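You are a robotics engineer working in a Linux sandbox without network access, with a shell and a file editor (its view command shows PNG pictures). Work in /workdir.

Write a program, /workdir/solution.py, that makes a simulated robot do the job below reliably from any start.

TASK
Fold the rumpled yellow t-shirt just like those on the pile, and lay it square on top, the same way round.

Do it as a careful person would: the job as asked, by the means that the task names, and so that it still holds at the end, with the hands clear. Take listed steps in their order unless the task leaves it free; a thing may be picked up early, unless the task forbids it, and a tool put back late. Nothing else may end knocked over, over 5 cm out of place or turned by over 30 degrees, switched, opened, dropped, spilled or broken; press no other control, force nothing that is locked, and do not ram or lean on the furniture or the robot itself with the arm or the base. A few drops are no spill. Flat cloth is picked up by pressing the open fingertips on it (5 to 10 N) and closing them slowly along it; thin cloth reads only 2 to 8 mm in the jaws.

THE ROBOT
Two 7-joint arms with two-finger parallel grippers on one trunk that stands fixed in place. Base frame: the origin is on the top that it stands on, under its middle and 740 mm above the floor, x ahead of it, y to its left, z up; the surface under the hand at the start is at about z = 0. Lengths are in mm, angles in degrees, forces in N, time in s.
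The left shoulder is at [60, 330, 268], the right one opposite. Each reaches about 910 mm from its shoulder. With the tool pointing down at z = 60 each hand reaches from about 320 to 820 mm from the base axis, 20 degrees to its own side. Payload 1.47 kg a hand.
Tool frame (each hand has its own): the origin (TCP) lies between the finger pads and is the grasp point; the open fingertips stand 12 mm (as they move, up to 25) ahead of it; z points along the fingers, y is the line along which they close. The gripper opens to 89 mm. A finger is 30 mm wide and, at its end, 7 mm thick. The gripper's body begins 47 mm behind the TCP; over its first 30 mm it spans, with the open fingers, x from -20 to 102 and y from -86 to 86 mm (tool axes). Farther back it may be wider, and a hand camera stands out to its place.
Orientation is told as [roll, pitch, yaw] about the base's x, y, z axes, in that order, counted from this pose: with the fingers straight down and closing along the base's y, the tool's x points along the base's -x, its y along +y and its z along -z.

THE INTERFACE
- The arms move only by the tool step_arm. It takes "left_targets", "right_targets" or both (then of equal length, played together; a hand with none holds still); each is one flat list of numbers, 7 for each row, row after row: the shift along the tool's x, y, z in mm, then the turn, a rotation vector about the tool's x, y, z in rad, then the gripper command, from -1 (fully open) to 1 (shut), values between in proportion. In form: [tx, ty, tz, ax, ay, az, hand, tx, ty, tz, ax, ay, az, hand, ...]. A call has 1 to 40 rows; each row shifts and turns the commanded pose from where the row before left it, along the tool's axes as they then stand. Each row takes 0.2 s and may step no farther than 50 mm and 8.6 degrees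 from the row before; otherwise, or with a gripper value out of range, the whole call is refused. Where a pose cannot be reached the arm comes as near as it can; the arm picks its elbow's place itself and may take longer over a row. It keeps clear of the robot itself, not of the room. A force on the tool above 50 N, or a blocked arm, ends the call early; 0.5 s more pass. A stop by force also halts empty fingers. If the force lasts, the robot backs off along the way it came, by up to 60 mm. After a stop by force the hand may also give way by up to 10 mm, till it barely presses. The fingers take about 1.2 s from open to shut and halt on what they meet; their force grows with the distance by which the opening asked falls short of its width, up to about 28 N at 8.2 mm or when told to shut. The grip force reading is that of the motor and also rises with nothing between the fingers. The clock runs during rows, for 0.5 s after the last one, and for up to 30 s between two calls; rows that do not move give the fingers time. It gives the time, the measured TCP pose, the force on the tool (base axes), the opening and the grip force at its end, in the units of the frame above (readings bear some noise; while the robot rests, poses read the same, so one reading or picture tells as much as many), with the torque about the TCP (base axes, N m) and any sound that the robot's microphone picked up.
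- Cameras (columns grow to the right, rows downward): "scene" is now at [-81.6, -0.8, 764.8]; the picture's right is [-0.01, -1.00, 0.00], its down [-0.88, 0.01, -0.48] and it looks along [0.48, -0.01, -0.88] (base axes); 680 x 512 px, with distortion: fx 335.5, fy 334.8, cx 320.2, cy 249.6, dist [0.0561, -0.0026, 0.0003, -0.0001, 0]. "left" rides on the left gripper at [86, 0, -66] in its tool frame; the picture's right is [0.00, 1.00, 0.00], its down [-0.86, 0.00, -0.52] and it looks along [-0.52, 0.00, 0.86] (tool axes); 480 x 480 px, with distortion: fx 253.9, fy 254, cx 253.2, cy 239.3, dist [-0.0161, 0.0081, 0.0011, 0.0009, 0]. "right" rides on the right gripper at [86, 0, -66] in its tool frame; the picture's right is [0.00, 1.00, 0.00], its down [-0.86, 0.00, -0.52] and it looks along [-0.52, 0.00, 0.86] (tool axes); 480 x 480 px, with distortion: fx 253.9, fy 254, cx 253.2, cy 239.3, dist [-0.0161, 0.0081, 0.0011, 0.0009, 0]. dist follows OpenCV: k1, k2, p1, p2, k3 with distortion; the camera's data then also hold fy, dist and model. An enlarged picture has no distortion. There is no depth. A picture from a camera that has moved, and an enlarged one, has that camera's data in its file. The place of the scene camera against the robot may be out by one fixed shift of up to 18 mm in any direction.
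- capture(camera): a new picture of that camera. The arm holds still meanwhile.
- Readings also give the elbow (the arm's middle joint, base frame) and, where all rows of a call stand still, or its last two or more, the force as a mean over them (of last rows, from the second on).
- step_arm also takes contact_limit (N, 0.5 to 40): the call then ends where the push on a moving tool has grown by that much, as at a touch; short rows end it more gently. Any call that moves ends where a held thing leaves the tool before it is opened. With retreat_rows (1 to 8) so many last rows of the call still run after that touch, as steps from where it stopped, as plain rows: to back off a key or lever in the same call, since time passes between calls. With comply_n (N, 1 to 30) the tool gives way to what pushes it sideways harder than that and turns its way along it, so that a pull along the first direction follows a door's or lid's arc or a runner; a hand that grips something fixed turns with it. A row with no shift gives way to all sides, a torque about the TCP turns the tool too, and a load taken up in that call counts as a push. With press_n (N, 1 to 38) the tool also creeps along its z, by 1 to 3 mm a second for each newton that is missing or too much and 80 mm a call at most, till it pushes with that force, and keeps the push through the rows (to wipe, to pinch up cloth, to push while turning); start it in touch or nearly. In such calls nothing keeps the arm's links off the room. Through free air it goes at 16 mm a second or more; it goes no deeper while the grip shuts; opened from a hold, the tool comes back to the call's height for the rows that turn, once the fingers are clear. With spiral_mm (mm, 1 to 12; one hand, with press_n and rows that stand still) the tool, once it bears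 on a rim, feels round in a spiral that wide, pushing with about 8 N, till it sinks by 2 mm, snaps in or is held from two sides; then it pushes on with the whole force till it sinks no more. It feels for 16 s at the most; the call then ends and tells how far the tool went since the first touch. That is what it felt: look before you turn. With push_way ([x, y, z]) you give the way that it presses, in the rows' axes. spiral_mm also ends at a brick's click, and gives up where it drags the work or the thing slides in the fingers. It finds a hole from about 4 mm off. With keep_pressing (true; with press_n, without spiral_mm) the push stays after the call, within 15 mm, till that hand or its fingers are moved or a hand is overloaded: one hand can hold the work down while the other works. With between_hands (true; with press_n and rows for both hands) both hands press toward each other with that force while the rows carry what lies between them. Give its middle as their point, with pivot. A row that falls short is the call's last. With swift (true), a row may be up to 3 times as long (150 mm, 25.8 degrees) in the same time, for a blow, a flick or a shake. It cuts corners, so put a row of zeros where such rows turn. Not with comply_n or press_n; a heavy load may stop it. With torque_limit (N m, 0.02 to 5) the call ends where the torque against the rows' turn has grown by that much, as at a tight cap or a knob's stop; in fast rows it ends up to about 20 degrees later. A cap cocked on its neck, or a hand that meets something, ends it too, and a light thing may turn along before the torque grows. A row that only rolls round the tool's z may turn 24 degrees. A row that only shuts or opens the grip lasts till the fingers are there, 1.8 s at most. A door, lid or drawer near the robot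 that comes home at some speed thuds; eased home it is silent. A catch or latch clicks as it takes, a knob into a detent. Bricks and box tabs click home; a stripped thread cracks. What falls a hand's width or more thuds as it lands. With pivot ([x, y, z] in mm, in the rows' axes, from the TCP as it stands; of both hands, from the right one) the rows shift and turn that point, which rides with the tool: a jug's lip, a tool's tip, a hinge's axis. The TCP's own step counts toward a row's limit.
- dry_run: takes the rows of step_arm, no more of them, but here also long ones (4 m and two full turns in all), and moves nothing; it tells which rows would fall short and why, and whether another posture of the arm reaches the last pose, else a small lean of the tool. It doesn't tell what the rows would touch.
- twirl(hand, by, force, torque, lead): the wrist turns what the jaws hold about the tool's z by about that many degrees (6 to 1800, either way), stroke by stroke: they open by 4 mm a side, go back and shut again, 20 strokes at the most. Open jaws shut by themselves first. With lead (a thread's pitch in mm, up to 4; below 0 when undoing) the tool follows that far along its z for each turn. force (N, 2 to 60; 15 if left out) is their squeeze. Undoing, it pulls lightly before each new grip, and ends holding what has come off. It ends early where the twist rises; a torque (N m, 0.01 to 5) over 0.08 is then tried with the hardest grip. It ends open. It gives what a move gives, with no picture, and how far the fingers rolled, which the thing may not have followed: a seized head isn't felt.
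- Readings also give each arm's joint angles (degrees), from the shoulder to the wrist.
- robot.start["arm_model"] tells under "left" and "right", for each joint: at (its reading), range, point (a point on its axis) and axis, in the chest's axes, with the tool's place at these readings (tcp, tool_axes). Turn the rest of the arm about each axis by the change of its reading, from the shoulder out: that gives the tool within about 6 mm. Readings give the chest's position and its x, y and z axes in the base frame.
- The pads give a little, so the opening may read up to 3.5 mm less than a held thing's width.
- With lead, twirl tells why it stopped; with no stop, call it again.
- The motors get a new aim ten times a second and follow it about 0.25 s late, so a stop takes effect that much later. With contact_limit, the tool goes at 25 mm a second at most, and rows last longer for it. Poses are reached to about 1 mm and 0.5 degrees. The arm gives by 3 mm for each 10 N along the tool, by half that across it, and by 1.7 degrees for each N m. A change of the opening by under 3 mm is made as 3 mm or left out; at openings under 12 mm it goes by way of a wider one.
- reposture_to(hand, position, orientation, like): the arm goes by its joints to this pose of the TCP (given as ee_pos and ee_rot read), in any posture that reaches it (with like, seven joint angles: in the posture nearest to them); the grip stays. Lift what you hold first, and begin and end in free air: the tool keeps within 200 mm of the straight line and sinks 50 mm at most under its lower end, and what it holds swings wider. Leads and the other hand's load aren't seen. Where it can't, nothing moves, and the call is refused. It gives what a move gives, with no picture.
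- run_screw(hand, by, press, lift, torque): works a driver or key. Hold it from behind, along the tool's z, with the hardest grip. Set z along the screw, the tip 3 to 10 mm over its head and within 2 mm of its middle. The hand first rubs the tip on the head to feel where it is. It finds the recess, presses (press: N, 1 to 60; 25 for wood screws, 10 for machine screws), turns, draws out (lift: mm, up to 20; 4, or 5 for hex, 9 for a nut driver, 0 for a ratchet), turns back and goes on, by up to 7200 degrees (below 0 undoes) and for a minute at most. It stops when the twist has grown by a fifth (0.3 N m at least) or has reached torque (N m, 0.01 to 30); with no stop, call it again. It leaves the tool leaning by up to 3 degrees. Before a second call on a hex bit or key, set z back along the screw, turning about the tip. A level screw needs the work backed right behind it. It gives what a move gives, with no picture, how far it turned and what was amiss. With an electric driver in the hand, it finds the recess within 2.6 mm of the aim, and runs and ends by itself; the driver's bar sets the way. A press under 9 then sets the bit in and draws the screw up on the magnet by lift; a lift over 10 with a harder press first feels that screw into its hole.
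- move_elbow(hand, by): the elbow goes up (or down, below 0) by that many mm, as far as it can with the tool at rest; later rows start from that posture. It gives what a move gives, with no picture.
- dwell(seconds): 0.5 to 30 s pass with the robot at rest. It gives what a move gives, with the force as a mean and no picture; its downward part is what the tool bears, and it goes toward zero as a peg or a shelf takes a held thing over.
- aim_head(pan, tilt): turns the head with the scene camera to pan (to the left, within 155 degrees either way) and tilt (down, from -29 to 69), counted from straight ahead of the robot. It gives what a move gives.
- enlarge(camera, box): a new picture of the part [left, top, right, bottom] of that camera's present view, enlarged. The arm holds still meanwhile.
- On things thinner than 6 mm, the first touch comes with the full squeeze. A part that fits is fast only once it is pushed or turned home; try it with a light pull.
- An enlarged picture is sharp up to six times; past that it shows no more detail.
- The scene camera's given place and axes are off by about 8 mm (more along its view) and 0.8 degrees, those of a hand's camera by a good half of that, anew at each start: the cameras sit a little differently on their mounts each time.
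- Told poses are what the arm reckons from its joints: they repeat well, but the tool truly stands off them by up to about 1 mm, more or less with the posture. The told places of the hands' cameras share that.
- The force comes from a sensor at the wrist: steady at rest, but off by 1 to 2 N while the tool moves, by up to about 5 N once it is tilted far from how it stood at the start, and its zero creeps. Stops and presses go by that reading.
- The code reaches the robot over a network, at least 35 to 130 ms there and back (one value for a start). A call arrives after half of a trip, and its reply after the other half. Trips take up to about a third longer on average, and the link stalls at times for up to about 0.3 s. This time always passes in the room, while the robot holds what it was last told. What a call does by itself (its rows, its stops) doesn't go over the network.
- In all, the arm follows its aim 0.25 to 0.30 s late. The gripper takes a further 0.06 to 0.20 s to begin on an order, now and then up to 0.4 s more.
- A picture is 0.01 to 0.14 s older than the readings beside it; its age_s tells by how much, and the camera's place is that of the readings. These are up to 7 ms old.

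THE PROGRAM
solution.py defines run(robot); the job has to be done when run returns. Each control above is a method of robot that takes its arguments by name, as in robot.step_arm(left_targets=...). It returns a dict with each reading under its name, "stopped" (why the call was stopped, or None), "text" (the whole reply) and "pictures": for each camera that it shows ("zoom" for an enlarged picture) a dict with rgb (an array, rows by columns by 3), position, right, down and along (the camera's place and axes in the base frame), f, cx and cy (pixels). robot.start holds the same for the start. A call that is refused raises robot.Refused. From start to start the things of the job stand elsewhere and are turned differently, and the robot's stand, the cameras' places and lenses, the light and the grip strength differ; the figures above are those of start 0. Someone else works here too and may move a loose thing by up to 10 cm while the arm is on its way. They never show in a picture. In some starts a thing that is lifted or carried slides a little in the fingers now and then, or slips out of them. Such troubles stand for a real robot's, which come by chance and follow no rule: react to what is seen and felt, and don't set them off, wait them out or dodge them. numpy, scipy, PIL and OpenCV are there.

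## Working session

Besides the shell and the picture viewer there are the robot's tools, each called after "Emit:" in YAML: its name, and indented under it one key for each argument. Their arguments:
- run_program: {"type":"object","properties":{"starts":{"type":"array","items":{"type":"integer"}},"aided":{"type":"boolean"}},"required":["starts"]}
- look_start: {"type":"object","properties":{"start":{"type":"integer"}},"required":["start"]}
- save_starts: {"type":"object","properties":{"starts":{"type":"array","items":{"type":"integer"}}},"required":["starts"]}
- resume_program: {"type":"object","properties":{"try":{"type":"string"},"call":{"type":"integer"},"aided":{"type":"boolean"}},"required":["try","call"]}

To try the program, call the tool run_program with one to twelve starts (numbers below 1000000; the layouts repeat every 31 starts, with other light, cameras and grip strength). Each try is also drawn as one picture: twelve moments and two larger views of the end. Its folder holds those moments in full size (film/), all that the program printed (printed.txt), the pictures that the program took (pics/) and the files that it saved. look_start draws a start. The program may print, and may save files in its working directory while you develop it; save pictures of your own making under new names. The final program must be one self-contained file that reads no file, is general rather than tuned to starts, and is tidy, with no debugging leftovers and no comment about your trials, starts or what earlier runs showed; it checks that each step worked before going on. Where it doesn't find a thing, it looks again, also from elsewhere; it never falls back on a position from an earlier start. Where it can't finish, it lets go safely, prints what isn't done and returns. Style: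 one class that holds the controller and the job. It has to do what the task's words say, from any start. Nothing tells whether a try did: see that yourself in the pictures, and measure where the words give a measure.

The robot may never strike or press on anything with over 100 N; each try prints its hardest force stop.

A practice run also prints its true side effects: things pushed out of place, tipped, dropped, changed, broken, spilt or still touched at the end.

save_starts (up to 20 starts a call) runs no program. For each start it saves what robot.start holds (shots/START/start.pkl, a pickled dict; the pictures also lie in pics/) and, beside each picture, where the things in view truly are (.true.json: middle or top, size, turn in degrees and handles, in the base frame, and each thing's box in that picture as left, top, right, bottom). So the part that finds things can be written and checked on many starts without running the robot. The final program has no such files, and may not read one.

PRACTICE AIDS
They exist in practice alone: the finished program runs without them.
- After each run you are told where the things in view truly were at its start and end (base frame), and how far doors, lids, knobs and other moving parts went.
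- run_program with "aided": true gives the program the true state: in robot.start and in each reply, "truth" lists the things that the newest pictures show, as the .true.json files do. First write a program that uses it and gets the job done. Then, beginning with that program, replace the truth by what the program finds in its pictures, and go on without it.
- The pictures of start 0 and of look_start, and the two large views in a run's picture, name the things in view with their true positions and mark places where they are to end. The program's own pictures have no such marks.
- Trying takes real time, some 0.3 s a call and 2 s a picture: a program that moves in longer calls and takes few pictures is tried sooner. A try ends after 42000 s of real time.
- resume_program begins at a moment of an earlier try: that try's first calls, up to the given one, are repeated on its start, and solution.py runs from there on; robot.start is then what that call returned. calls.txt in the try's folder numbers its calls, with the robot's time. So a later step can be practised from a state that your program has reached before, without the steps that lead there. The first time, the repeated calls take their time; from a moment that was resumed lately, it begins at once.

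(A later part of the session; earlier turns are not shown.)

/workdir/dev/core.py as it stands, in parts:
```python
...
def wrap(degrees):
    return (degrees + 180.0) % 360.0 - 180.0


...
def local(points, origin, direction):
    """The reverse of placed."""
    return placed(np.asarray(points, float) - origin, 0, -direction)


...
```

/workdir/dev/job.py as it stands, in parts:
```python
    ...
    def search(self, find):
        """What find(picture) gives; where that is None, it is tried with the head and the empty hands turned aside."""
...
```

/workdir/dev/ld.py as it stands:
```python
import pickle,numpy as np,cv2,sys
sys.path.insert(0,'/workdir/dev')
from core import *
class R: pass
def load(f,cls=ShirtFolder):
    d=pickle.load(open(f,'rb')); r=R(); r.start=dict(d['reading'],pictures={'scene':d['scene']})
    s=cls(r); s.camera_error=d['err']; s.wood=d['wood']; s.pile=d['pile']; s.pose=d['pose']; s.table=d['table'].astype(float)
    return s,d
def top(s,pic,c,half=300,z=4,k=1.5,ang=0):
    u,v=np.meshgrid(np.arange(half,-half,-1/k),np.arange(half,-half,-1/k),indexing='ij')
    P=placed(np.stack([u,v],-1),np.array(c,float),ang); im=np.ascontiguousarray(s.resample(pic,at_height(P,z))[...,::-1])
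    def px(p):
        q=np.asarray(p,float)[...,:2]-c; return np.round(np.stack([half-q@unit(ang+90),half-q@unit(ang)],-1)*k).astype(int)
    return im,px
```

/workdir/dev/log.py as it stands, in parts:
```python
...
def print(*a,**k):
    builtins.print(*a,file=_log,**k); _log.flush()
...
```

```bash
cd /workdir/dev; cat g7.py; cat g8.py; cat g10.py; cat st.py | head -50
```

```text
"""g7.py cols k RUN... : bare / laid surveys from the hand camera"""
import sys,re,glob,pickle,numpy as np,cv2
exec(open('core.py').read()+open('job.py').read())
import ld
cols,k=int(sys.argv[1]),float(sys.argv[2]); ims=[]
for run in sys.argv[3:]:
  for r in sorted(glob.glob(f'../runs/{run}*')):
    L=open(r+'/log.txt').read()
    for m in re.finditer(r'dump (P\d+)\n(?:(?:t=|   |truth).*\n)*survey.*\n(laid.*)?',L):
        if not m[2]: continue
        s,d=ld.load(f'{r}/{m[1]}.pkl',ShirtFolder); s.camera_error=np.zeros(6)
        im,px=ld.top(s,d['pic'],s.pile[:2],150,z=73,k=k,ang=s.pile[2]); cv2.polylines(im,[px(placed(FOLDED_OUTLINE*PILE_SIZE,s.pile[:2],s.pile[2]))],True,(255,0,0),1)
        cv2.putText(im,r.split('start')[1]+m[1]+' '+re.sub(r'\. *',' ',m[2][5:]),(3,13),0,.42,(255,255,0),1); ims.append(cv2.resize(im,(int(300*k),)*2))
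while len(ims)%cols: ims.append(ims[0]*0)
cv2.imwrite('/tmp/a.png',np.vstack([np.hstack(ims[i:i+cols]) for i in range(0,len(ims),cols)]))
"""g8.py w RUN_START...: strip, carried, laid"""
import sys,re,glob,pickle,numpy as np,cv2
exec(open('core.py').read()+open('job.py').read())
import ld
w=int(sys.argv[1]); rows=[]
def fit(im,t=''):
    k=w/max(im.shape[:2]); im=cv2.resize(im,None,fx=k,fy=k,interpolation=cv2.INTER_AREA); o=np.zeros((w,w,3),np.uint8); im=im[:w,:w]; o[:im.shape[0],:im.shape[1]]=im
    cv2.putText(o,t,(3,13),0,.42,(255,255,0),1); return o
for a in sys.argv[2:]:
    run,st=a.split('_'); r=f'../runs/{run}_start{st}'; Z=sorted(glob.glob(r+'/pics/*_zoom.png')); n=-1; row=[]; last=None; prev=''
    for l in open(r+'/log.txt'):
        if l.startswith('zoom'):
            n+=1
        if l.startswith('t=') and prev.startswith('zoom') and row: row.append(fit(cv2.imread(Z[n]),'carried'))
        if l.startswith('dump'): looks=(last,l.split()[1]); last=looks[1]
        if l.startswith('flat'): fl=last
        if l.startswith('strip'):
            f=np.array(re.search(r'\[(.*?)\]',l)[1].split(),float); row=[]
            for nm in (fl,*looks):
                s,d=ld.load(f'{r}/{nm}.pkl',ShirtFolder); im,px=ld.top(s,d['pic'],placed([215,0],f[:2],f[2]),250,k=w/500,ang=f[2],z=8)
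                cv2.polylines(im,[px(placed([[0,90],[440,90],[440,-90],[0,-90]],f[:2],f[2]))],True,(255,0,0),1); row.append(fit(im,st+nm))
        if l.startswith('laid'):
            s,d=ld.load(f'{r}/{last}.pkl',ShirtFolder); s.camera_error=np.zeros(6)
            im,px=ld.top(s,d['pic'],s.pile[:2],150,z=78,k=w/300,ang=s.pile[2]); cv2.polylines(im,[px(placed(FOLDED_OUTLINE*PILE_SIZE,s.pile[:2],s.pile[2]))],True,(255,0,0),1)
            row.append(fit(im,re.sub(r'\. *',' ',l[5:-1]))); break
        prev=l
    if row: rows.append(np.hstack((row+[row[0]*0]*5)[:5]))
cv2.imwrite('/tmp/a.png',np.vstack(rows))
"""g10.py cols w dirs...: all look dumps"""
import sys,glob,pickle,numpy as np,cv2
cols,w=int(sys.argv[1]),int(sys.argv[2]); ims=[]
for r in sys.argv[3:]:
    for f in sorted(glob.glob(f'../runs/{r}/L*.pkl')):
        im=pickle.load(open(f,'rb'))['pic']['rgb'][...,::-1]; k=w/max(im.shape[:2]); im=cv2.resize(im,None,fx=k,fy=k,interpolation=cv2.INTER_AREA); h=int(w*.76); o=np.zeros((h,w,3),'u1'); im=im[:h,:w]; o[:im.shape[0],:im.shape[1]]=im
        cv2.putText(o,f[-11:-4],(3,14),0,.5,(255,255,0),1); ims.append(o)
    while len(ims)%cols: ims.append(ims[0]*0)
cv2.imwrite('/tmp/a.png',np.vstack([np.hstack(ims[i:i+cols]) for i in range(0,len(ims),cols)]))
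"""st.py RUN...: height maps of landings by plane sweep"""
import sys,re,glob,pickle,numpy as np,cv2
exec(open('core.py').read()+open('job.py').read())
import ld
ims=[]
for run in sys.argv[1:]:
  for f in sorted(glob.glob(f'../runs/{run}*/S*_0.pkl')):
    r,n=f.rsplit('/S',1); n=n[:2]
    s,d=ld.load(f'{r}/P{n}.pkl',ShirtFolder); P=[d['pic']]+[pickle.load(open(f'{r}/S{n}_{i}.pkl','rb'))['pic'] for i in(0,1)]
    g=np.stack(np.meshgrid(np.arange(135,-135,-1.),np.arange(125,-125,-1.),indexing='ij'),-1); xy=placed(g,s.pile[:2],s.pile[2])
    Z=np.arange(55,130,1.5); C=[]; V=[]
    for z in Z:
        I=[s.resample(p,at_height(xy,z),np.zeros(6)) for p in P]; V.append(I[0])
        I=[np.log(i.astype('f4').mean(-1)+5) for i in I]; I=[cv2.GaussianBlur(i,(0,0),1.2)-cv2.GaussianBlur(i,(0,0),5) for i in I]
        b=lambda a:cv2.GaussianBlur(a,(0,0),7)
        C.append(sum(b(I[i]*I[j])/np.sqrt(b(I[i]**2)*b(I[j]**2)+1e-9) for i,j in((0,1),(0,2),(1,2))))
    C=np.array(C); k=C.argmax(0); H=ndimage.median_filter(Z[k],7); q=C.max(0)/3
    rgb=np.take_along_axis(np.array(V),np.searchsorted(Z,H)[None,...,None].clip(0,len(Z)-1),0)[0]
    c=cv2.applyColorMap(((H-62)*255/55).clip(0,255).astype('u1'),cv2.COLORMAP_JET); c[q<.45]=0
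    core=(abs(g[...,0])<85)&(abs(g[...,1])<65)&(q>.45); pc=np.percentile(H[core],[5,50,95]).round()
    im=np.hstack([V[14][...,::-1],c]).copy(); cv2.putText(im,f"{r[-7:]} {pc}",(3,13),0,.45,(255,255,0),1); ims.append(im); print(r,pc,H[core].std().round(1))
while len(ims)%3: ims.append(ims[0]*0)
cv2.imwrite('/tmp/a.png',np.vstack([np.hstack(ims[i:i+3]) for i in range(0,len(ims),3)]))
```

```bash
cd /workdir; for s in 310 337 339; do echo == $s; awk '/^t=/{t=$1} /^(variant|hanging|flat|strip|top|patted|rolled|laid|survey|CHECK|Starting|TIMEOUT|The shirt|Traceback|take|dump)/{print t,$0}' runs/022_start$s/log.txt | cut -c1-170; done
```

```text
== 310
 variant {1: (185.0, 205.0, 14.0), -1: (150.0, 163.0, 4.0)}
t=16.6 dump P01
t=16.6 dump L02
t=16.6 take {'left': [211.0, 91.0, 30.0, -41.0, -0.0, 0.0, 50.0]} 16
t=31.4 dump L03
t=31.4 take {'right': [333.0, 85.0, 30.0, 125.0, 0.0, -0.0, 50.0]} 44
t=46.4 hanging 441 190.0 7.393799781799316
t=51.4 dump L04
t=53.2 take {'right': [592.0, 96.0, 30.0, 160.0, 0.0, -0.0, 50.0]} 50
t=69.3 hanging 303 440.0 5.0
t=80.8 dump L05
t=80.8 flat [145. 148.  -7.] 0.45 267.0 81.0 2740.0 None True
t=80.8 take {'left': [570.0, 174.0, 30.0, -106.0, 0.0, 0.0, 50.0], 'right': [468.0, -64.0, 30.0, 74.0, -0.0, -0.0, 50.0]} 42
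t=93.8 hanging 296 414.0 30.5751953125
t=100.7 dump L06
t=103.1 take {'left': [256.0, 116.0, 30.0, -16.0, -0.0, 0.0, 50.0]} 33
t=115.4 hanging 477 238.0 13.393799781799316
t=120.3 dump L07
t=122.8 take {'right': [669.0, 17.0, 30.0, 157.0, 0.0, -0.0, 50.0]} 47
t=139.2 hanging 447 330.0 13.387598991394043
t=145.3 dump L08
t=147.1 take {'left': [362.0, -100.0, 30.0, 37.0, -0.0, -0.0, 50.0]} 52
t=161.5 hanging 311 406.0 8.993799209594727
t=171.6 dump L09
t=171.6 flat [226. 121. -14.] 0.79 305.0 11.0 6012.0 [279.3458754    2.45230379] True
t=195.7 dump L10
t=195.7 top [(31.0, 0.67, [[653.0, 95.0, 17.0], [261.0, 225.0, 11.0], [193.0, 14.0, 11.0], [494.0, -154.0, 3.0]])]
t=219.7 dump L11
t=219.7 top [(25.0, 0.53, [[645.0, 122.0, 18.0], [249.0, 214.0, 13.0], [199.0, 42.0, 9.0], [602.0, -55.0, 12.0]])]
t=219.7 strip [241.  124.5 -12.9] [184. 190.] 91 [267.12752254   2.79247752] 6820.0 [-20. 422.]
t=219.7 dump P12
t=222.3 dump P13
t=225.2 survey [[109.0, 119.0], [107.0, 109.0], [78.0, 81.0], [106.0, 109.0]] 6252.0 [-41.29905564 -12.36258584]
t=225.2 rolled 187 {'left': array([15., 15., 15., 15.]), 'right': array([15., 15.,  8., -5.])}
t=260.7 dump P14
t=264.7 survey [[104.0, 116.0], [117.0, 121.0], [90.0, 92.0], [111.0, 122.0]] 6232.0 [-42.95188761  -5.934419  ]
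t=264.7 laid [-3. 12. 11. 13.] [ 4.  2. 11.] [-2.  6.]
t=264.7 CHECK FAILED the shirt does not lie square on the pile
t=279.5 dump P15
t=282.3 survey [[107.0, 118.0], [117.0, 119.0], [90.0, 93.0], [112.0, 120.0]] 6212.0 [-42.19132387  -5.2017457 ]
t=282.3 patted [(93.0, 0.29, [[404.0, -229.0, 82.0], [228.0, -130.0, 76.0], [143.0, -285.0, 76.0], [297.0, -388.0, 75.0]])]
t=282.3 Starting over: forced.
t=285.5 take {'right': [222.0, -220.0, 120.0, 34.0, -17.0, -11.0, 50.0]} 82
t=304.4 Starting over: a pinch caught nothing.
t=307.9 take {'right': [222.0, -220.0, 120.0, 34.0, -17.0, -11.0, 50.0]} 82
t=320.3 Starting over: a pinch caught nothing.
t=323.7 take {'right': [222.0, -220.0, 120.0, 34.0, -17.0, -11.0, 50.0]} 82
t=336.2 Starting over: a pinch caught nothing.
t=340.2 take {'right': [222.0, -220.0, 120.0, 34.0, -17.0, -11.0, 50.0]} 82
t=353.6 Starting over: a pinch caught nothing.
t=357.6 take {'right': [222.0, -220.0, 120.0, 34.0, -17.0, -11.0, 50.0]} 82
t=365.5 TIMEOUT
== 337
 variant {1: (157.0, 157.0, 14.0), -1: (157.0, 157.0, 4.0)}
t=17.5 dump P01
t=17.5 dump L02
t=17.5 take {'left': [287.0, 234.0, 30.0, -77.0, -0.0, 0.0, 50.0]} 18
t=33.5 dump L03
t=33.5 take {'right': [514.0, 133.0, 30.0, 116.0, 0.0, -0.0, 50.0]} 44
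t=48.4 hanging 462 288.0 8.993799209594727
t=53.6 dump L04
t=55.3 take {'left': [357.0, 519.0, 30.0, 35.0, 0.0, 0.0, 50.0]} 46
t=68.1 hanging 533 212.0 4.599999904632568
t=74.0 dump L05
t=76.4 take {'right': [398.0, 196.0, 30.0, 19.0, -0.0, -0.0, 50.0]} 38
t=100.6 hanging 392 292.0 11.0
t=106.0 dump L06
t=107.9 take {'left': [454.0, 34.0, 30.0, -67.0, 0.0, -0.0, 50.0]} 85
t=121.2 hanging 301 470.0 13.787599563598633
t=133.9 dump L07
t=133.9 flat [122. 138.  12.] 0.55 279.0 100.0 4880.0 [286.07220901  49.25108827] True
t=133.9 take {'left': [520.0, 252.0, 30.0, 90.0, 0.0, 0.0, 50.0], 'right': [518.0, 62.0, 30.0, 90.0, 0.0, -0.0, 50.0]} 50
t=152.2 hanging 230 516.0 25.0
t=159.8 dump L08
t=162.0 take {'left': [175.0, 126.0, 31.0, 9.0, -0.0, -0.0, 50.0]} 35
t=180.2 hanging 510 312.0 5.0
t=185.6 dump L09
t=187.3 take {'left': [537.0, 374.0, 31.0, 22.0, 0.0, 0.0, 50.0]} 34
t=204.4 Starting over: the shirt slipped out of the fingers.
t=221.2 dump L10
t=221.2 take {'right': [316.0, -474.0, 30.0, 70.0, -0.0, -0.0, 50.0]} 24
t=233.7 dump L11
t=233.7 take {'left': [301.0, -258.0, 30.0, -77.0, -0.0, 0.0, 50.0]} 57
t=252.7 hanging 509 238.0 4.599999904632568
t=257.1 dump L12
t=258.9 take {'left': [526.0, 377.0, 30.0, 28.0, 0.0, 0.0, 50.0]} 34
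t=275.6 hanging 524 368.0 7.787599563598633
t=282.5 dump L13
t=284.3 take {'left': [271.0, 322.0, 30.0, -30.0, -0.0, 0.0, 50.0], 'right': [349.0, 65.0, 30.0, 58.0, -0.0, -0.0, 50.0]} 20
t=301.5 TIMEOUT
== 339
 variant {1: (185.0, 205.0, 14.0), -1: (150.0, 163.0, 4.0)}
t=17.1 dump P01
t=17.1 dump L02
t=17.1 take {'left': [268.0, 251.0, 30.0, -64.0, -0.0, 0.0, 50.0]} 17
t=31.4 dump L03
t=31.4 take {'right': [307.0, 73.0, 30.0, 112.0, 0.0, -0.0, 50.0]} 42
t=44.3 hanging 433 284.0 9.393799781799316
t=49.7 dump L04
t=51.4 take {'left': [431.0, 399.0, 31.0, 33.0, 0.0, 0.0, 50.0]} 44
t=65.2 hanging 515 212.0 4.599999904632568
t=70.5 dump L05
t=72.4 take {'right': [397.0, 121.0, 31.0, 6.0, -0.0, -0.0, 50.0]} 40
t=89.1 hanging 386 380.0 25.362796783447266
t=95.2 dump L06
t=97.0 take {'left': [650.0, 148.0, 31.0, -16.0, 0.0, -0.0, 50.0]} 44
t=111.1 hanging 537 350.0 13.0
t=117.7 dump L07
t=119.5 take {'right': [314.0, 68.0, 30.0, 52.0, -0.0, -0.0, 50.0]} 30
t=132.8 hanging 511 334.0 5.0
t=138.6 dump L08
t=140.5 take {'left': [501.0, 401.0, 31.0, 42.0, 0.0, 0.0, 50.0], 'right': [517.0, 124.0, 30.0, -31.0, 0.0, -0.0, 50.0]} 40
t=159.0 hanging 311 466.0 5.0
t=171.2 dump L09
t=171.2 flat [156. 114.  -2.] 0.82 292.0 42.0 6444.0 [285.75780308   7.21624775] True
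t=171.2 take {'left': [531.0, 231.0, 30.0, 44.0, 0.0, 0.0, 50.0], 'right': [518.0, -22.0, 30.0, -46.0, 0.0, -0.0, 50.0]} 45
t=191.2 hanging 269 434.0 11.0
t=202.8 dump L10
t=202.8 flat [153.  38.  20.] 0.84 313.0 37.0 6016.0 [302.89725122   1.40713208] False
t=202.8 take {'left': [161.0, 180.0, 30.0, -25.0, -0.0, 0.0, 50.0], 'right': [233.0, -77.0, 30.0, 65.0, -0.0, -0.0, 50.0]} 197
t=220.1 hanging 295 376.0 9.0
t=231.8 dump L11
t=231.8 flat [190. 133.   2.] 0.92 313.0 6.0 6304.0 [282.51445746   2.19490467] True
t=258.4 dump L12
t=258.4 top [(29.0, 0.69, [[571.0, -29.0, 13.0], [604.0, 240.0, 18.0], [193.0, 227.0, 21.0], [202.0, -1.0, 3.0]])]
t=285.9 dump L13
t=285.9 top [(32.0, 0.49, [[614.0, 76.0, 1.0], [595.0, 241.0, 14.0], [191.0, 219.0, 5.0], [202.0, 70.0, 9.0]])]
t=285.9 strip [ 2.035e+02  1.550e+02 -1.000e-01] [170. 171.] 78 [284.11399806   3.35946714] 6744.0 [-13. 425.]
t=285.9 dump P14
t=288.1 dump P15
t=289.2 survey [[111.0, 120.0], [103.0, 105.0], [95.0, 100.0], [88.0, 90.0]] 6452.0 [-38.0120355    3.93282406]
t=289.2 rolled 170 {'left': array([11., 11., 11., 11.]), 'right': array([11., 11., 11., 11.])}
t=304.6 TIMEOUT
```

```bash
cd /workdir/dev; ls ../shots | tr '\n' ' '; ls ../shots/0 ../shots/0/pics; python3 - <<'E'
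import json,glob
for f in glob.glob('../shots/0/pics/*scene*.true.json'): print(open(f).read()[:1800])
E
```

```text
0 1 10 11 12 13 14 15 16 17 18 19 2 20 21 22 23 24 25 26 27 28 29 3 30 31 32 33 39 4 5 6 62 7 8 9 ../shots/0:
pics
start.pkl

../shots/0/pics:
000_left.json
000_left.png
000_left.true.json
000_right.json
000_right.png
000_right.true.json
000_scene.json
000_scene.png
000_scene.true.json
{"time_s": 0.0, "things": [{"name": "daisy t-shirt", "centre": [276.0, -11.0, 26.0], "corners": [[398.0, -68.0, 7.0], [274.0, 103.0, 8.0], [159.0, -12.0, 5.0], [240.0, -105.0, 31.0]], "top_z": 73.0, "own_corners": [[295.0, -12.0, 1.0], [245.0, 32.0, 1.0], [213.0, 60.0, 5.0], [361.0, -61.0, 1.0]], "lies_open": 0.24, "neck": [240.0, 98.0, 1.0], "box": [280, 225, 369, 314]}, {"name": "folded daisy t-shirt", "centre": [280.0, -265.0, 52.0], "size": [189.0, 229.0, 21.0], "yaw": -119.0, "tilt": 0, "foot_top_z": [42.0, 62.0], "box": [386, 214, 482, 309]}, {"name": "folded daisy t-shirt", "centre": [285.0, -259.0, 31.0], "size": [189.0, 229.0, 21.0], "yaw": -118.0, "tilt": 0, "foot_top_z": [18.0, 43.0], "box": [383, 218, 453, 310]}, {"name": "folded daisy t-shirt", "centre": [277.0, -262.0, 10.0], "size": [189.0, 229.0, 21.0], "yaw": -121.0, "tilt": 0, "foot_top_z": [-2.0, 22.0], "box": [382, 280, 452, 317]}]}
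```

```bash
cd /workdir/dev; python3 g7.py 4 1.25 022
```

```text
(no output)
```

View /tmp/a.png

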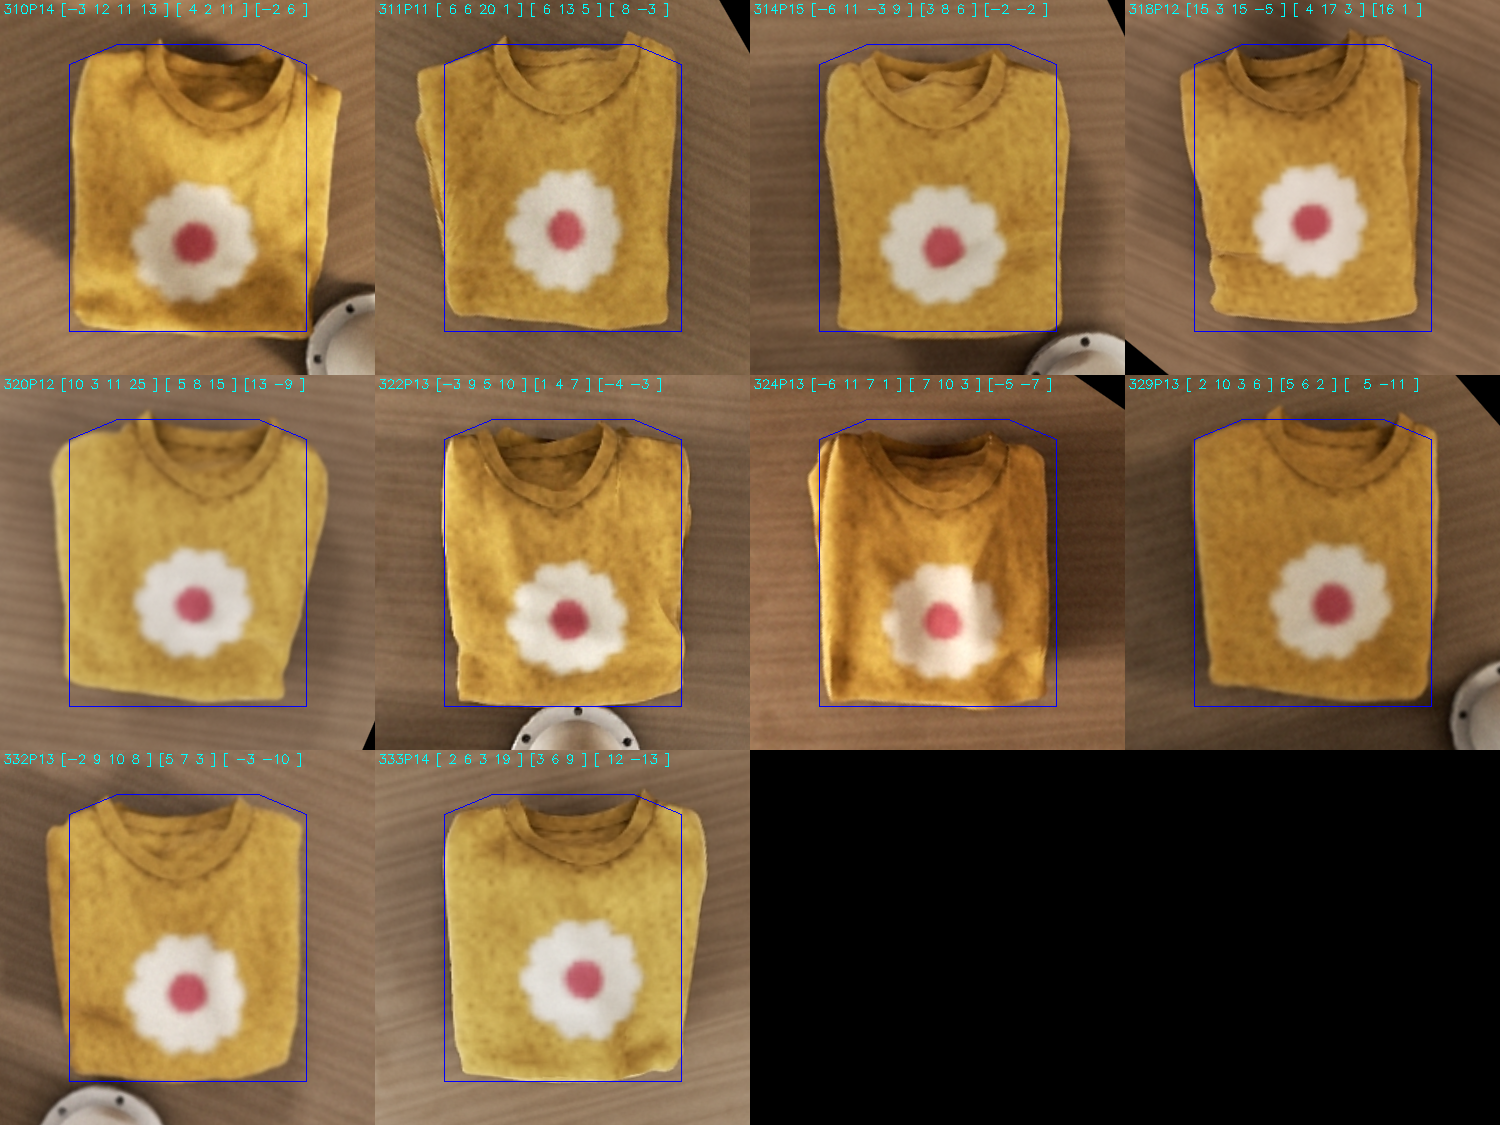

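```bash
cd /workdir/dev; cat > t1.py <<'E'
import re,glob,json,sys,numpy as np
exec(open('core.py').read()+open('job.py').read())
def pile(n):
    T=json.load(open(f'../shots/{n%31}/pics/000_scene.true.json'))['things']
    P=[t for t in T if t['name'].startswith('folded')]
    if not P: return None
    return max(P,key=lambda t:t['centre'][2])
for run in sys.argv[1:]:
  for r in sorted(glob.glob(f'../runs/{run}*')):
    n=int(r.split('start')[1]); P=pile(n)
    if P is None or P['centre'][2]<45: print(r,'no pile'); continue
    est=None; bare=None; tr=None; strip=None; way=None
    for l in open(r+'/log.txt'):
        if l.startswith('pile ['): est=np.array(re.search(r'\[(.*?)\]',l)[1].split(),float)
        if l.startswith('strip'): strip=re.findall(r'\[(.*?)\]',l)
        if l.startswith('survey'):
            bare,cur=(cur if 'cur' in dir() else None),l
        if l.startswith('truth'): tr=eval(l[6:])[0]
        if l.startswith('laid'):
            c=np.array(P['centre'][:2]); d=est[2]+wrap(2*(P['yaw']+90-est[2]))/2
            e=local(est[:2],c,d); dz=np.array(re.findall(r'\[([^\[\]]*?)\]',bare)[-1].split(),float)
            out=f"{r[8:11]}_{n} L{n%31:2d} est-true {e.round(0)} {wrap(est[2]-d):4.1f} hand-true {(dz+e+[42,0]).round()} strip {np.array(strip[1].split(),float)} {l[5:-1]}"
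            if tr:
                C=local(np.array(tr['corners'])[:,:2],c,d); out+=f"\n      true over far {C[:,0].max()-114.5:.0f} near {-C[:,0].min()-114.5:.0f} L {C[:,1].max()-94.5:.0f} R {-C[:,1].min()-94.5:.0f} | {C.round().astype(int).tolist()} ctr {local(tr['centre'][:2],c,d).round()} neck {local(tr['neck'][:2],c,d).round()} top {tr['top_z']}"
            print(out); tr=None
E
python3 t1.py 020 021 022
```

```text
020_279 L 0 est-true [-7.  1.] -1.4 hand-true [-6.  3.] strip [160. 161.] [-8.  9. -5. 21.] [ 4.  8. 12.] [-7.  6.]
      true over far -22 near 0 L -18 R 7 | [[92, 63], [-104, 76], [-115, -75], [71, -101]] ctr [-20.  -4.] neck [ 85. -10.] top 109.0
020_283 L 4 est-true [-6. -1.]  0.0 hand-true [-3.  4.] strip [173. 150.] [ 3.  4. -1. 22.] [ 3. 10. 12.] [  0. -18.]
      true over far -35 near -10 L -5 R 14 | [[74, 89], [-104, 75], [-105, -81], [80, -109]] ctr [-10.  -5.] neck [ 91. -32.] top 108.0
020_287 L 8 est-true [-1. -2.]  0.6 hand-true [-6. -3.] strip [158. 156.] [ 4.  6.  7. -6.] [ 5. 10.  3.] [8. 2.]
      true over far -22 near -9 L 8 R -15 | [[93, -73], [82, 102], [-103, 80], [-105, -79]] ctr [-11.  11.] neck [96. 20.] top 106.0
020_288 L 9 est-true [-9. -2.] -0.3 hand-true [-1.  3.] strip [175. 160.] [-9. 12. 12. 12.] [ 3. 15.  7.] [-4. -5.]
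      true over far -29 near -0 L -9 R -5 | [[85, -89], [84, 86], [-114, 77], [-114, -79]] ctr [-18.   1.] neck [83. -8.] top 101.0
../runs/020_start289 no pile
020_292 L13 est-true [-1. -0.]  1.2 hand-true [-4.  6.] strip [179. 162.] [-3.  4. 15.  7.] [3. 9. 9.] [-4. -9.]
      true over far -30 near -9 L 5 R -3 | [[82, 100], [-104, 89], [-105, -84], [84, -91]] ctr [-12.   4.] neck [92. -5.] top 107.0
020_293 L14 est-true [-7.  0.]  0.9 hand-true [-5.  4.] strip [171. 155.] [-3.  8. -6. -1.] [5. 4. 4.] [-1. -9.]
      true over far -19 near -9 L -16 R -18 | [[95, 58], [-103, 79], [-106, -76], [96, -76]] ctr [-14.  -1.] neck [82.  2.] top 118.0
020_295 L16 est-true [-1. -0.] -0.3 hand-true [-1.  7.] strip [173. 166.] [-3.  6.  2.  4.] [4. 7. 6.] [  1. -13.]
      true over far -24 near -9 L -9 R -9 | [[76, 86], [-105, 84], [-105, -76], [90, -86]] ctr [-11.   2.] neck [93.  2.] top 112.0
020_296 L17 est-true [-2.  0.] -0.5 hand-true [-4.  6.] strip [166. 149.] [13.  3. 10. -6.] [ 7. 17.  2.] [16. -5.]
      true over far 3 near -13 L 12 R -16 | [[94, 106], [-102, 70], [-101, -79], [118, -70]] ctr [-3.  7.] neck [113.  -4.] top 107.0
020_307 L28 est-true [-6. -2.] -0.8 hand-true [-1.  3.] strip [172. 163.] [ 4.  6.  1. 15.] [4. 7. 7.] [ -6. -12.]
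      true over far -25 near -6 L -11 R 3 | [[90, -98], [87, 83], [-107, 83], [-108, -82]] ctr [-10.  -2.] neck [99. -8.] top 107.0
022_310 L 0 est-true [-7.  6.]  1.6 hand-true [-6. -6.] strip [184. 190.] [-3. 12. 11. 13.] [ 4.  2. 11.] [-2.  6.]
      true over far -23 near -3 L -2 R 6 | [[92, 90], [-112, 92], [-110, -84], [71, -100]] ctr [-18.   7.] neck [92. -7.] top 101.0
022_311 L 1 est-true [-1.  1.]  0.0 hand-true [-1.  3.] strip [191. 162.] [ 6.  6. 20.  1.] [ 6. 13.  5.] [ 8. -3.]
      true over far -12 near -4 L 15 R -9 | [[103, -86], [85, 110], [-95, 88], [-110, -79]] ctr [-6.  9.] neck [105.  -7.] top 100.0
022_314 L 4 est-true [-7. -3.] -0.9 hand-true [-8. -5.] strip [163. 174.] [-6. 11. -3.  9.] [3. 8. 6.] [-2. -2.]
      true over far -25 near -2 L -15 R -3 | [[90, 79], [-107, 80], [-112, -84], [81, -92]] ctr [-20.  -6.] neck [86.  7.] top 104.0
022_318 L 8 est-true [ 0. -1.]  0.4 hand-true [-1. -0.] strip [169. 156.] [15.  3. 15. -5.] [ 4. 17.  3.] [16.  1.]
      true over far 6 near -11 L 15 R -12 | [[121, -57], [88, 110], [-102, 78], [-103, -82]] ctr [-8. 10.] neck [105.  19.] top 101.0
../runs/022_start320 no pile
022_322 L12 est-true [-5. -1.] -0.2 hand-true [-3. -1.] strip [185. 176.] [-3.  9.  5. 10.] [1. 4. 7.] [-4. -3.]
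      true over far -28 near -0 L -6 R 1 | [[87, -95], [85, 88], [-114, 83], [-104, -94]] ctr [-17.   2.] neck [91. 23.] top 103.0
022_324 L14 est-true [-7.  0.]  0.6 hand-true [-8.  3.] strip [180. 178.] [-6. 11.  7.  1.] [ 7. 10.  3.] [-5. -7.]
      true over far -26 near -1 L -2 R -8 | [[89, 93], [-113, 81], [-111, -86], [83, -87]] ctr [-16.   6.] neck [82.  7.] top 104.0
022_329 L19 est-true [-8. -0.] -1.5 hand-true [-2. -3.] strip [184. 175.] [ 2. 10.  3.  6.] [5. 6. 2.] [  5. -11.]
      true over far -25 near -2 L 2 R 2 | [[89, 96], [-104, 86], [-113, -77], [89, -96]] ctr [-14.  -1.] neck [ 94. -20.] top 100.0
022_332 L22 est-true [-1. -1.]  0.8 hand-true [-1. 10.] strip [185. 183.] [-2.  9. 10.  8.] [5. 7. 3.] [ -3. -10.]
      true over far -32 near -1 L -0 R -3 | [[82, -92], [82, 94], [-113, 78], [-101, -90]] ctr [-12.   4.] neck [91.  6.] top 102.0
022_333 L23 est-true [-2.  0.]  0.0 hand-true [-5. -2.] strip [183. 165.] [ 2.  6.  3. 19.] [3. 6. 9.] [ 12. -13.]
      true over far -16 near -8 L -9 R 8 | [[92, 86], [-107, 82], [-104, -88], [98, -103]] ctr [-8. -2.] neck [ 96. -10.] top 101.0
```

```bash
cd /workdir/dev; grep -H "^rolled\|^strip" ../runs/022_*/log.txt | cut -c18-200; grep -A3 "^rolled" ../runs/022_start318/log.txt | cut -c1-200; python3 g8.py 300 022_311 022_318 022_320 022_333
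```

```text
310/log.txt:strip [241.  124.5 -12.9] [184. 190.] 91 [267.12752254   2.79247752] 6820.0 [-20. 422.]
310/log.txt:rolled 187 {'left': array([15., 15., 15., 15.]), 'right': array([15., 15.,  8., -5.])}
311/log.txt:strip [ 198.2 -190.    53.8] [191. 162.] 87 [271.84018874  -1.48460179] 6512.0 [-16. 425.]
311/log.txt:rolled 177 {'left': array([14., 14., 14., 14.]), 'right': array([ 9., 14., 14., 14.])}
314/log.txt:strip [205.3 261.2 -22.3] [163. 174.] 76 [277.46653089  11.01864089] 6504.0 [ -8. 421.]
314/log.txt:rolled 169 {'left': array([10., 10., 10., 10.]), 'right': array([10., 10.,  8.,  0.])}
318/log.txt:strip [ 5.870e+02 -3.000e-01  1.817e+02] [169. 156.] 78 [270.06479418   2.9217555 ] 5908.0 [ -7. 430.]
318/log.txt:rolled 162 {'left': array([7., 7., 7., 7.]), 'right': array([7., 7., 7., 7.])}
320/log.txt:strip [ 632.  -229.9  153.2] [182. 175.] 93 [267.89431615 -10.28757744] 5652.0 [-18. 430.]
320/log.txt:rolled 179 {'left': array([-5., -4., -4., -4.]), 'right': array([15., 15., 15., 15.])}
322/log.txt:strip [197.   44.8  -1. ] [185. 176.] 93 [276.62662369  -2.29689994] 6508.0 [-14. 424.]
322/log.txt:rolled 181 {'left': array([15., 15., 15., 15.]), 'right': array([15., 15., 15., 16.])}
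324/log.txt:strip [147.9  16.3   6.3] [180. 178.] 102 [276.5432443    0.73177509] 5924.0 [-15. 420.]
324/log.txt:rolled 179 {'left': array([15., 15., 15., 15.]), 'right': array([15., 15., 15., 15.])}
329/log.txt:strip [187.3 254.  -21.9] [184. 175.] 96 [275.89699903  -7.11032291] 6480.0 [ -9. 429.]
329/log.txt:rolled 179 {'left': array([15., 15., 15., 15.]), 'right': array([15., 15., 10., -2.])}
332/log.txt:strip [181.3  14.6  -1.8] [185. 183.] 94 [280.29093579  -5.17102536] 6192.0 [ -9. 423.]
332/log.txt:rolled 184 {'left': array([15., 15., 15., 15.]), 'right': array([15., 15., 15., 15.])}
333/log.txt:strip [661.8 -48.  198.9] [183. 165.] 90 [268.83837669  -0.48832669] 6296.0 [ 11. 423.]
333/log.txt:rolled 174 {'left': array([13., 13., 13., 13.]), 'right': array([13., 13., 13., 13.])}
339/log.txt:strip [ 2.035e+02  1.550e+02 -1.000e-01] [170. 171.] 78 [284.11399806   3.35946714] 6744.0 [-13. 425.]
339/log.txt:rolled 170 {'left': array([11., 11., 11., 11.]), 'right': array([11., 11., 11., 11.])}
rolled 162 {'left': array([7., 7., 7., 7.]), 'right': array([7., 7., 7., 7.])}
t=182.8 {'swift': True} rows=10 
     l [391, 44, 33, 92, 0, -12, 50] at [391.8, 43.5, 35.4] miss 2.6 F [-0.2, -0.1, 0.0] w 50.0 0.1 q [0, 15, 37, 143, 3, 17, 124]
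     r [394, -65, 36, 92, -1, 36, 50] at [395.4, -65.9, 35.5] miss 1.7 F [0.2, 0.1, 0.2] w 49.6 0.0 q [64, 14, -35, 143, 84, 39, -136]
```

View /tmp/a.png

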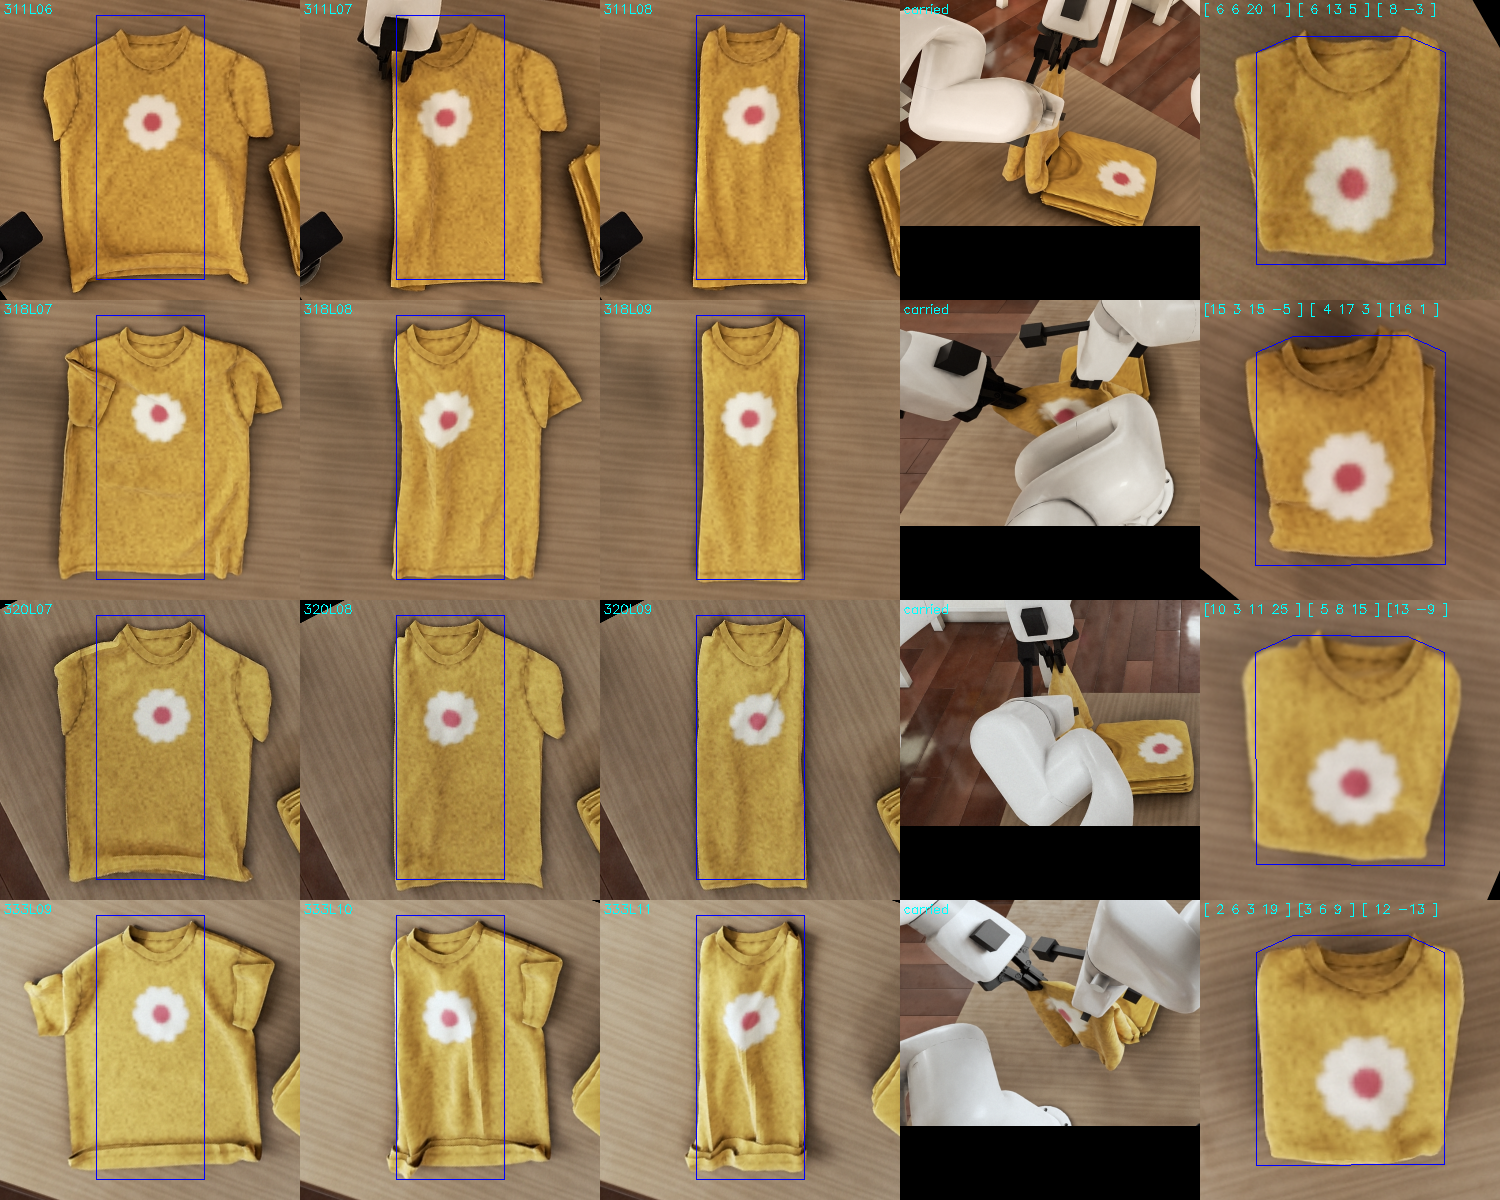

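```bash
cd /workdir/dev; python3 st.py 022; grep -H "^patted\|^truth" ../runs/022_*/log.txt | sed 's/.*start\([0-9]*\).log.txt:/\1 /' | grep -o "^[0-9]* \|top_z': [0-9.]*\|patted \[([0-9.]*" | tr '\n' ' '
```

```text
../runs/022_start310 [ 91. 102. 109.] 5.9
../runs/022_start311 [80. 88. 98.] 5.9
../runs/022_start314 [ 85. 100. 109.] 7.2
../runs/022_start318 [67. 76. 88.] 7.0
../runs/022_start320 [70. 78. 94.] 7.3
../runs/022_start322 [ 76.  86. 100.] 7.9
../runs/022_start324 [78. 86. 92.] 7.0
../runs/022_start329 [ 84.  92. 100.] 4.7
../runs/022_start332 [84. 91. 98.] 4.9
../runs/022_start333 [ 82.  91. 100.] 6.1
310  top_z': 101.0 310  patted [(93.0 311  top_z': 100.0 311  patted [(99.0 314  top_z': 104.0 314  patted [(99.0 318  top_z': 101.0 318  patted [(97.0 320  top_z': 104.0 320  patted [(100.0 322  top_z': 103.0 322  patted [(101.0 324  top_z': 104.0 324  patted [(105.0 329  top_z': 100.0 329  patted [(94.0 332  top_z': 102.0 332  patted [(99.0 333  top_z': 101.0 333  patted [(96.0 
```

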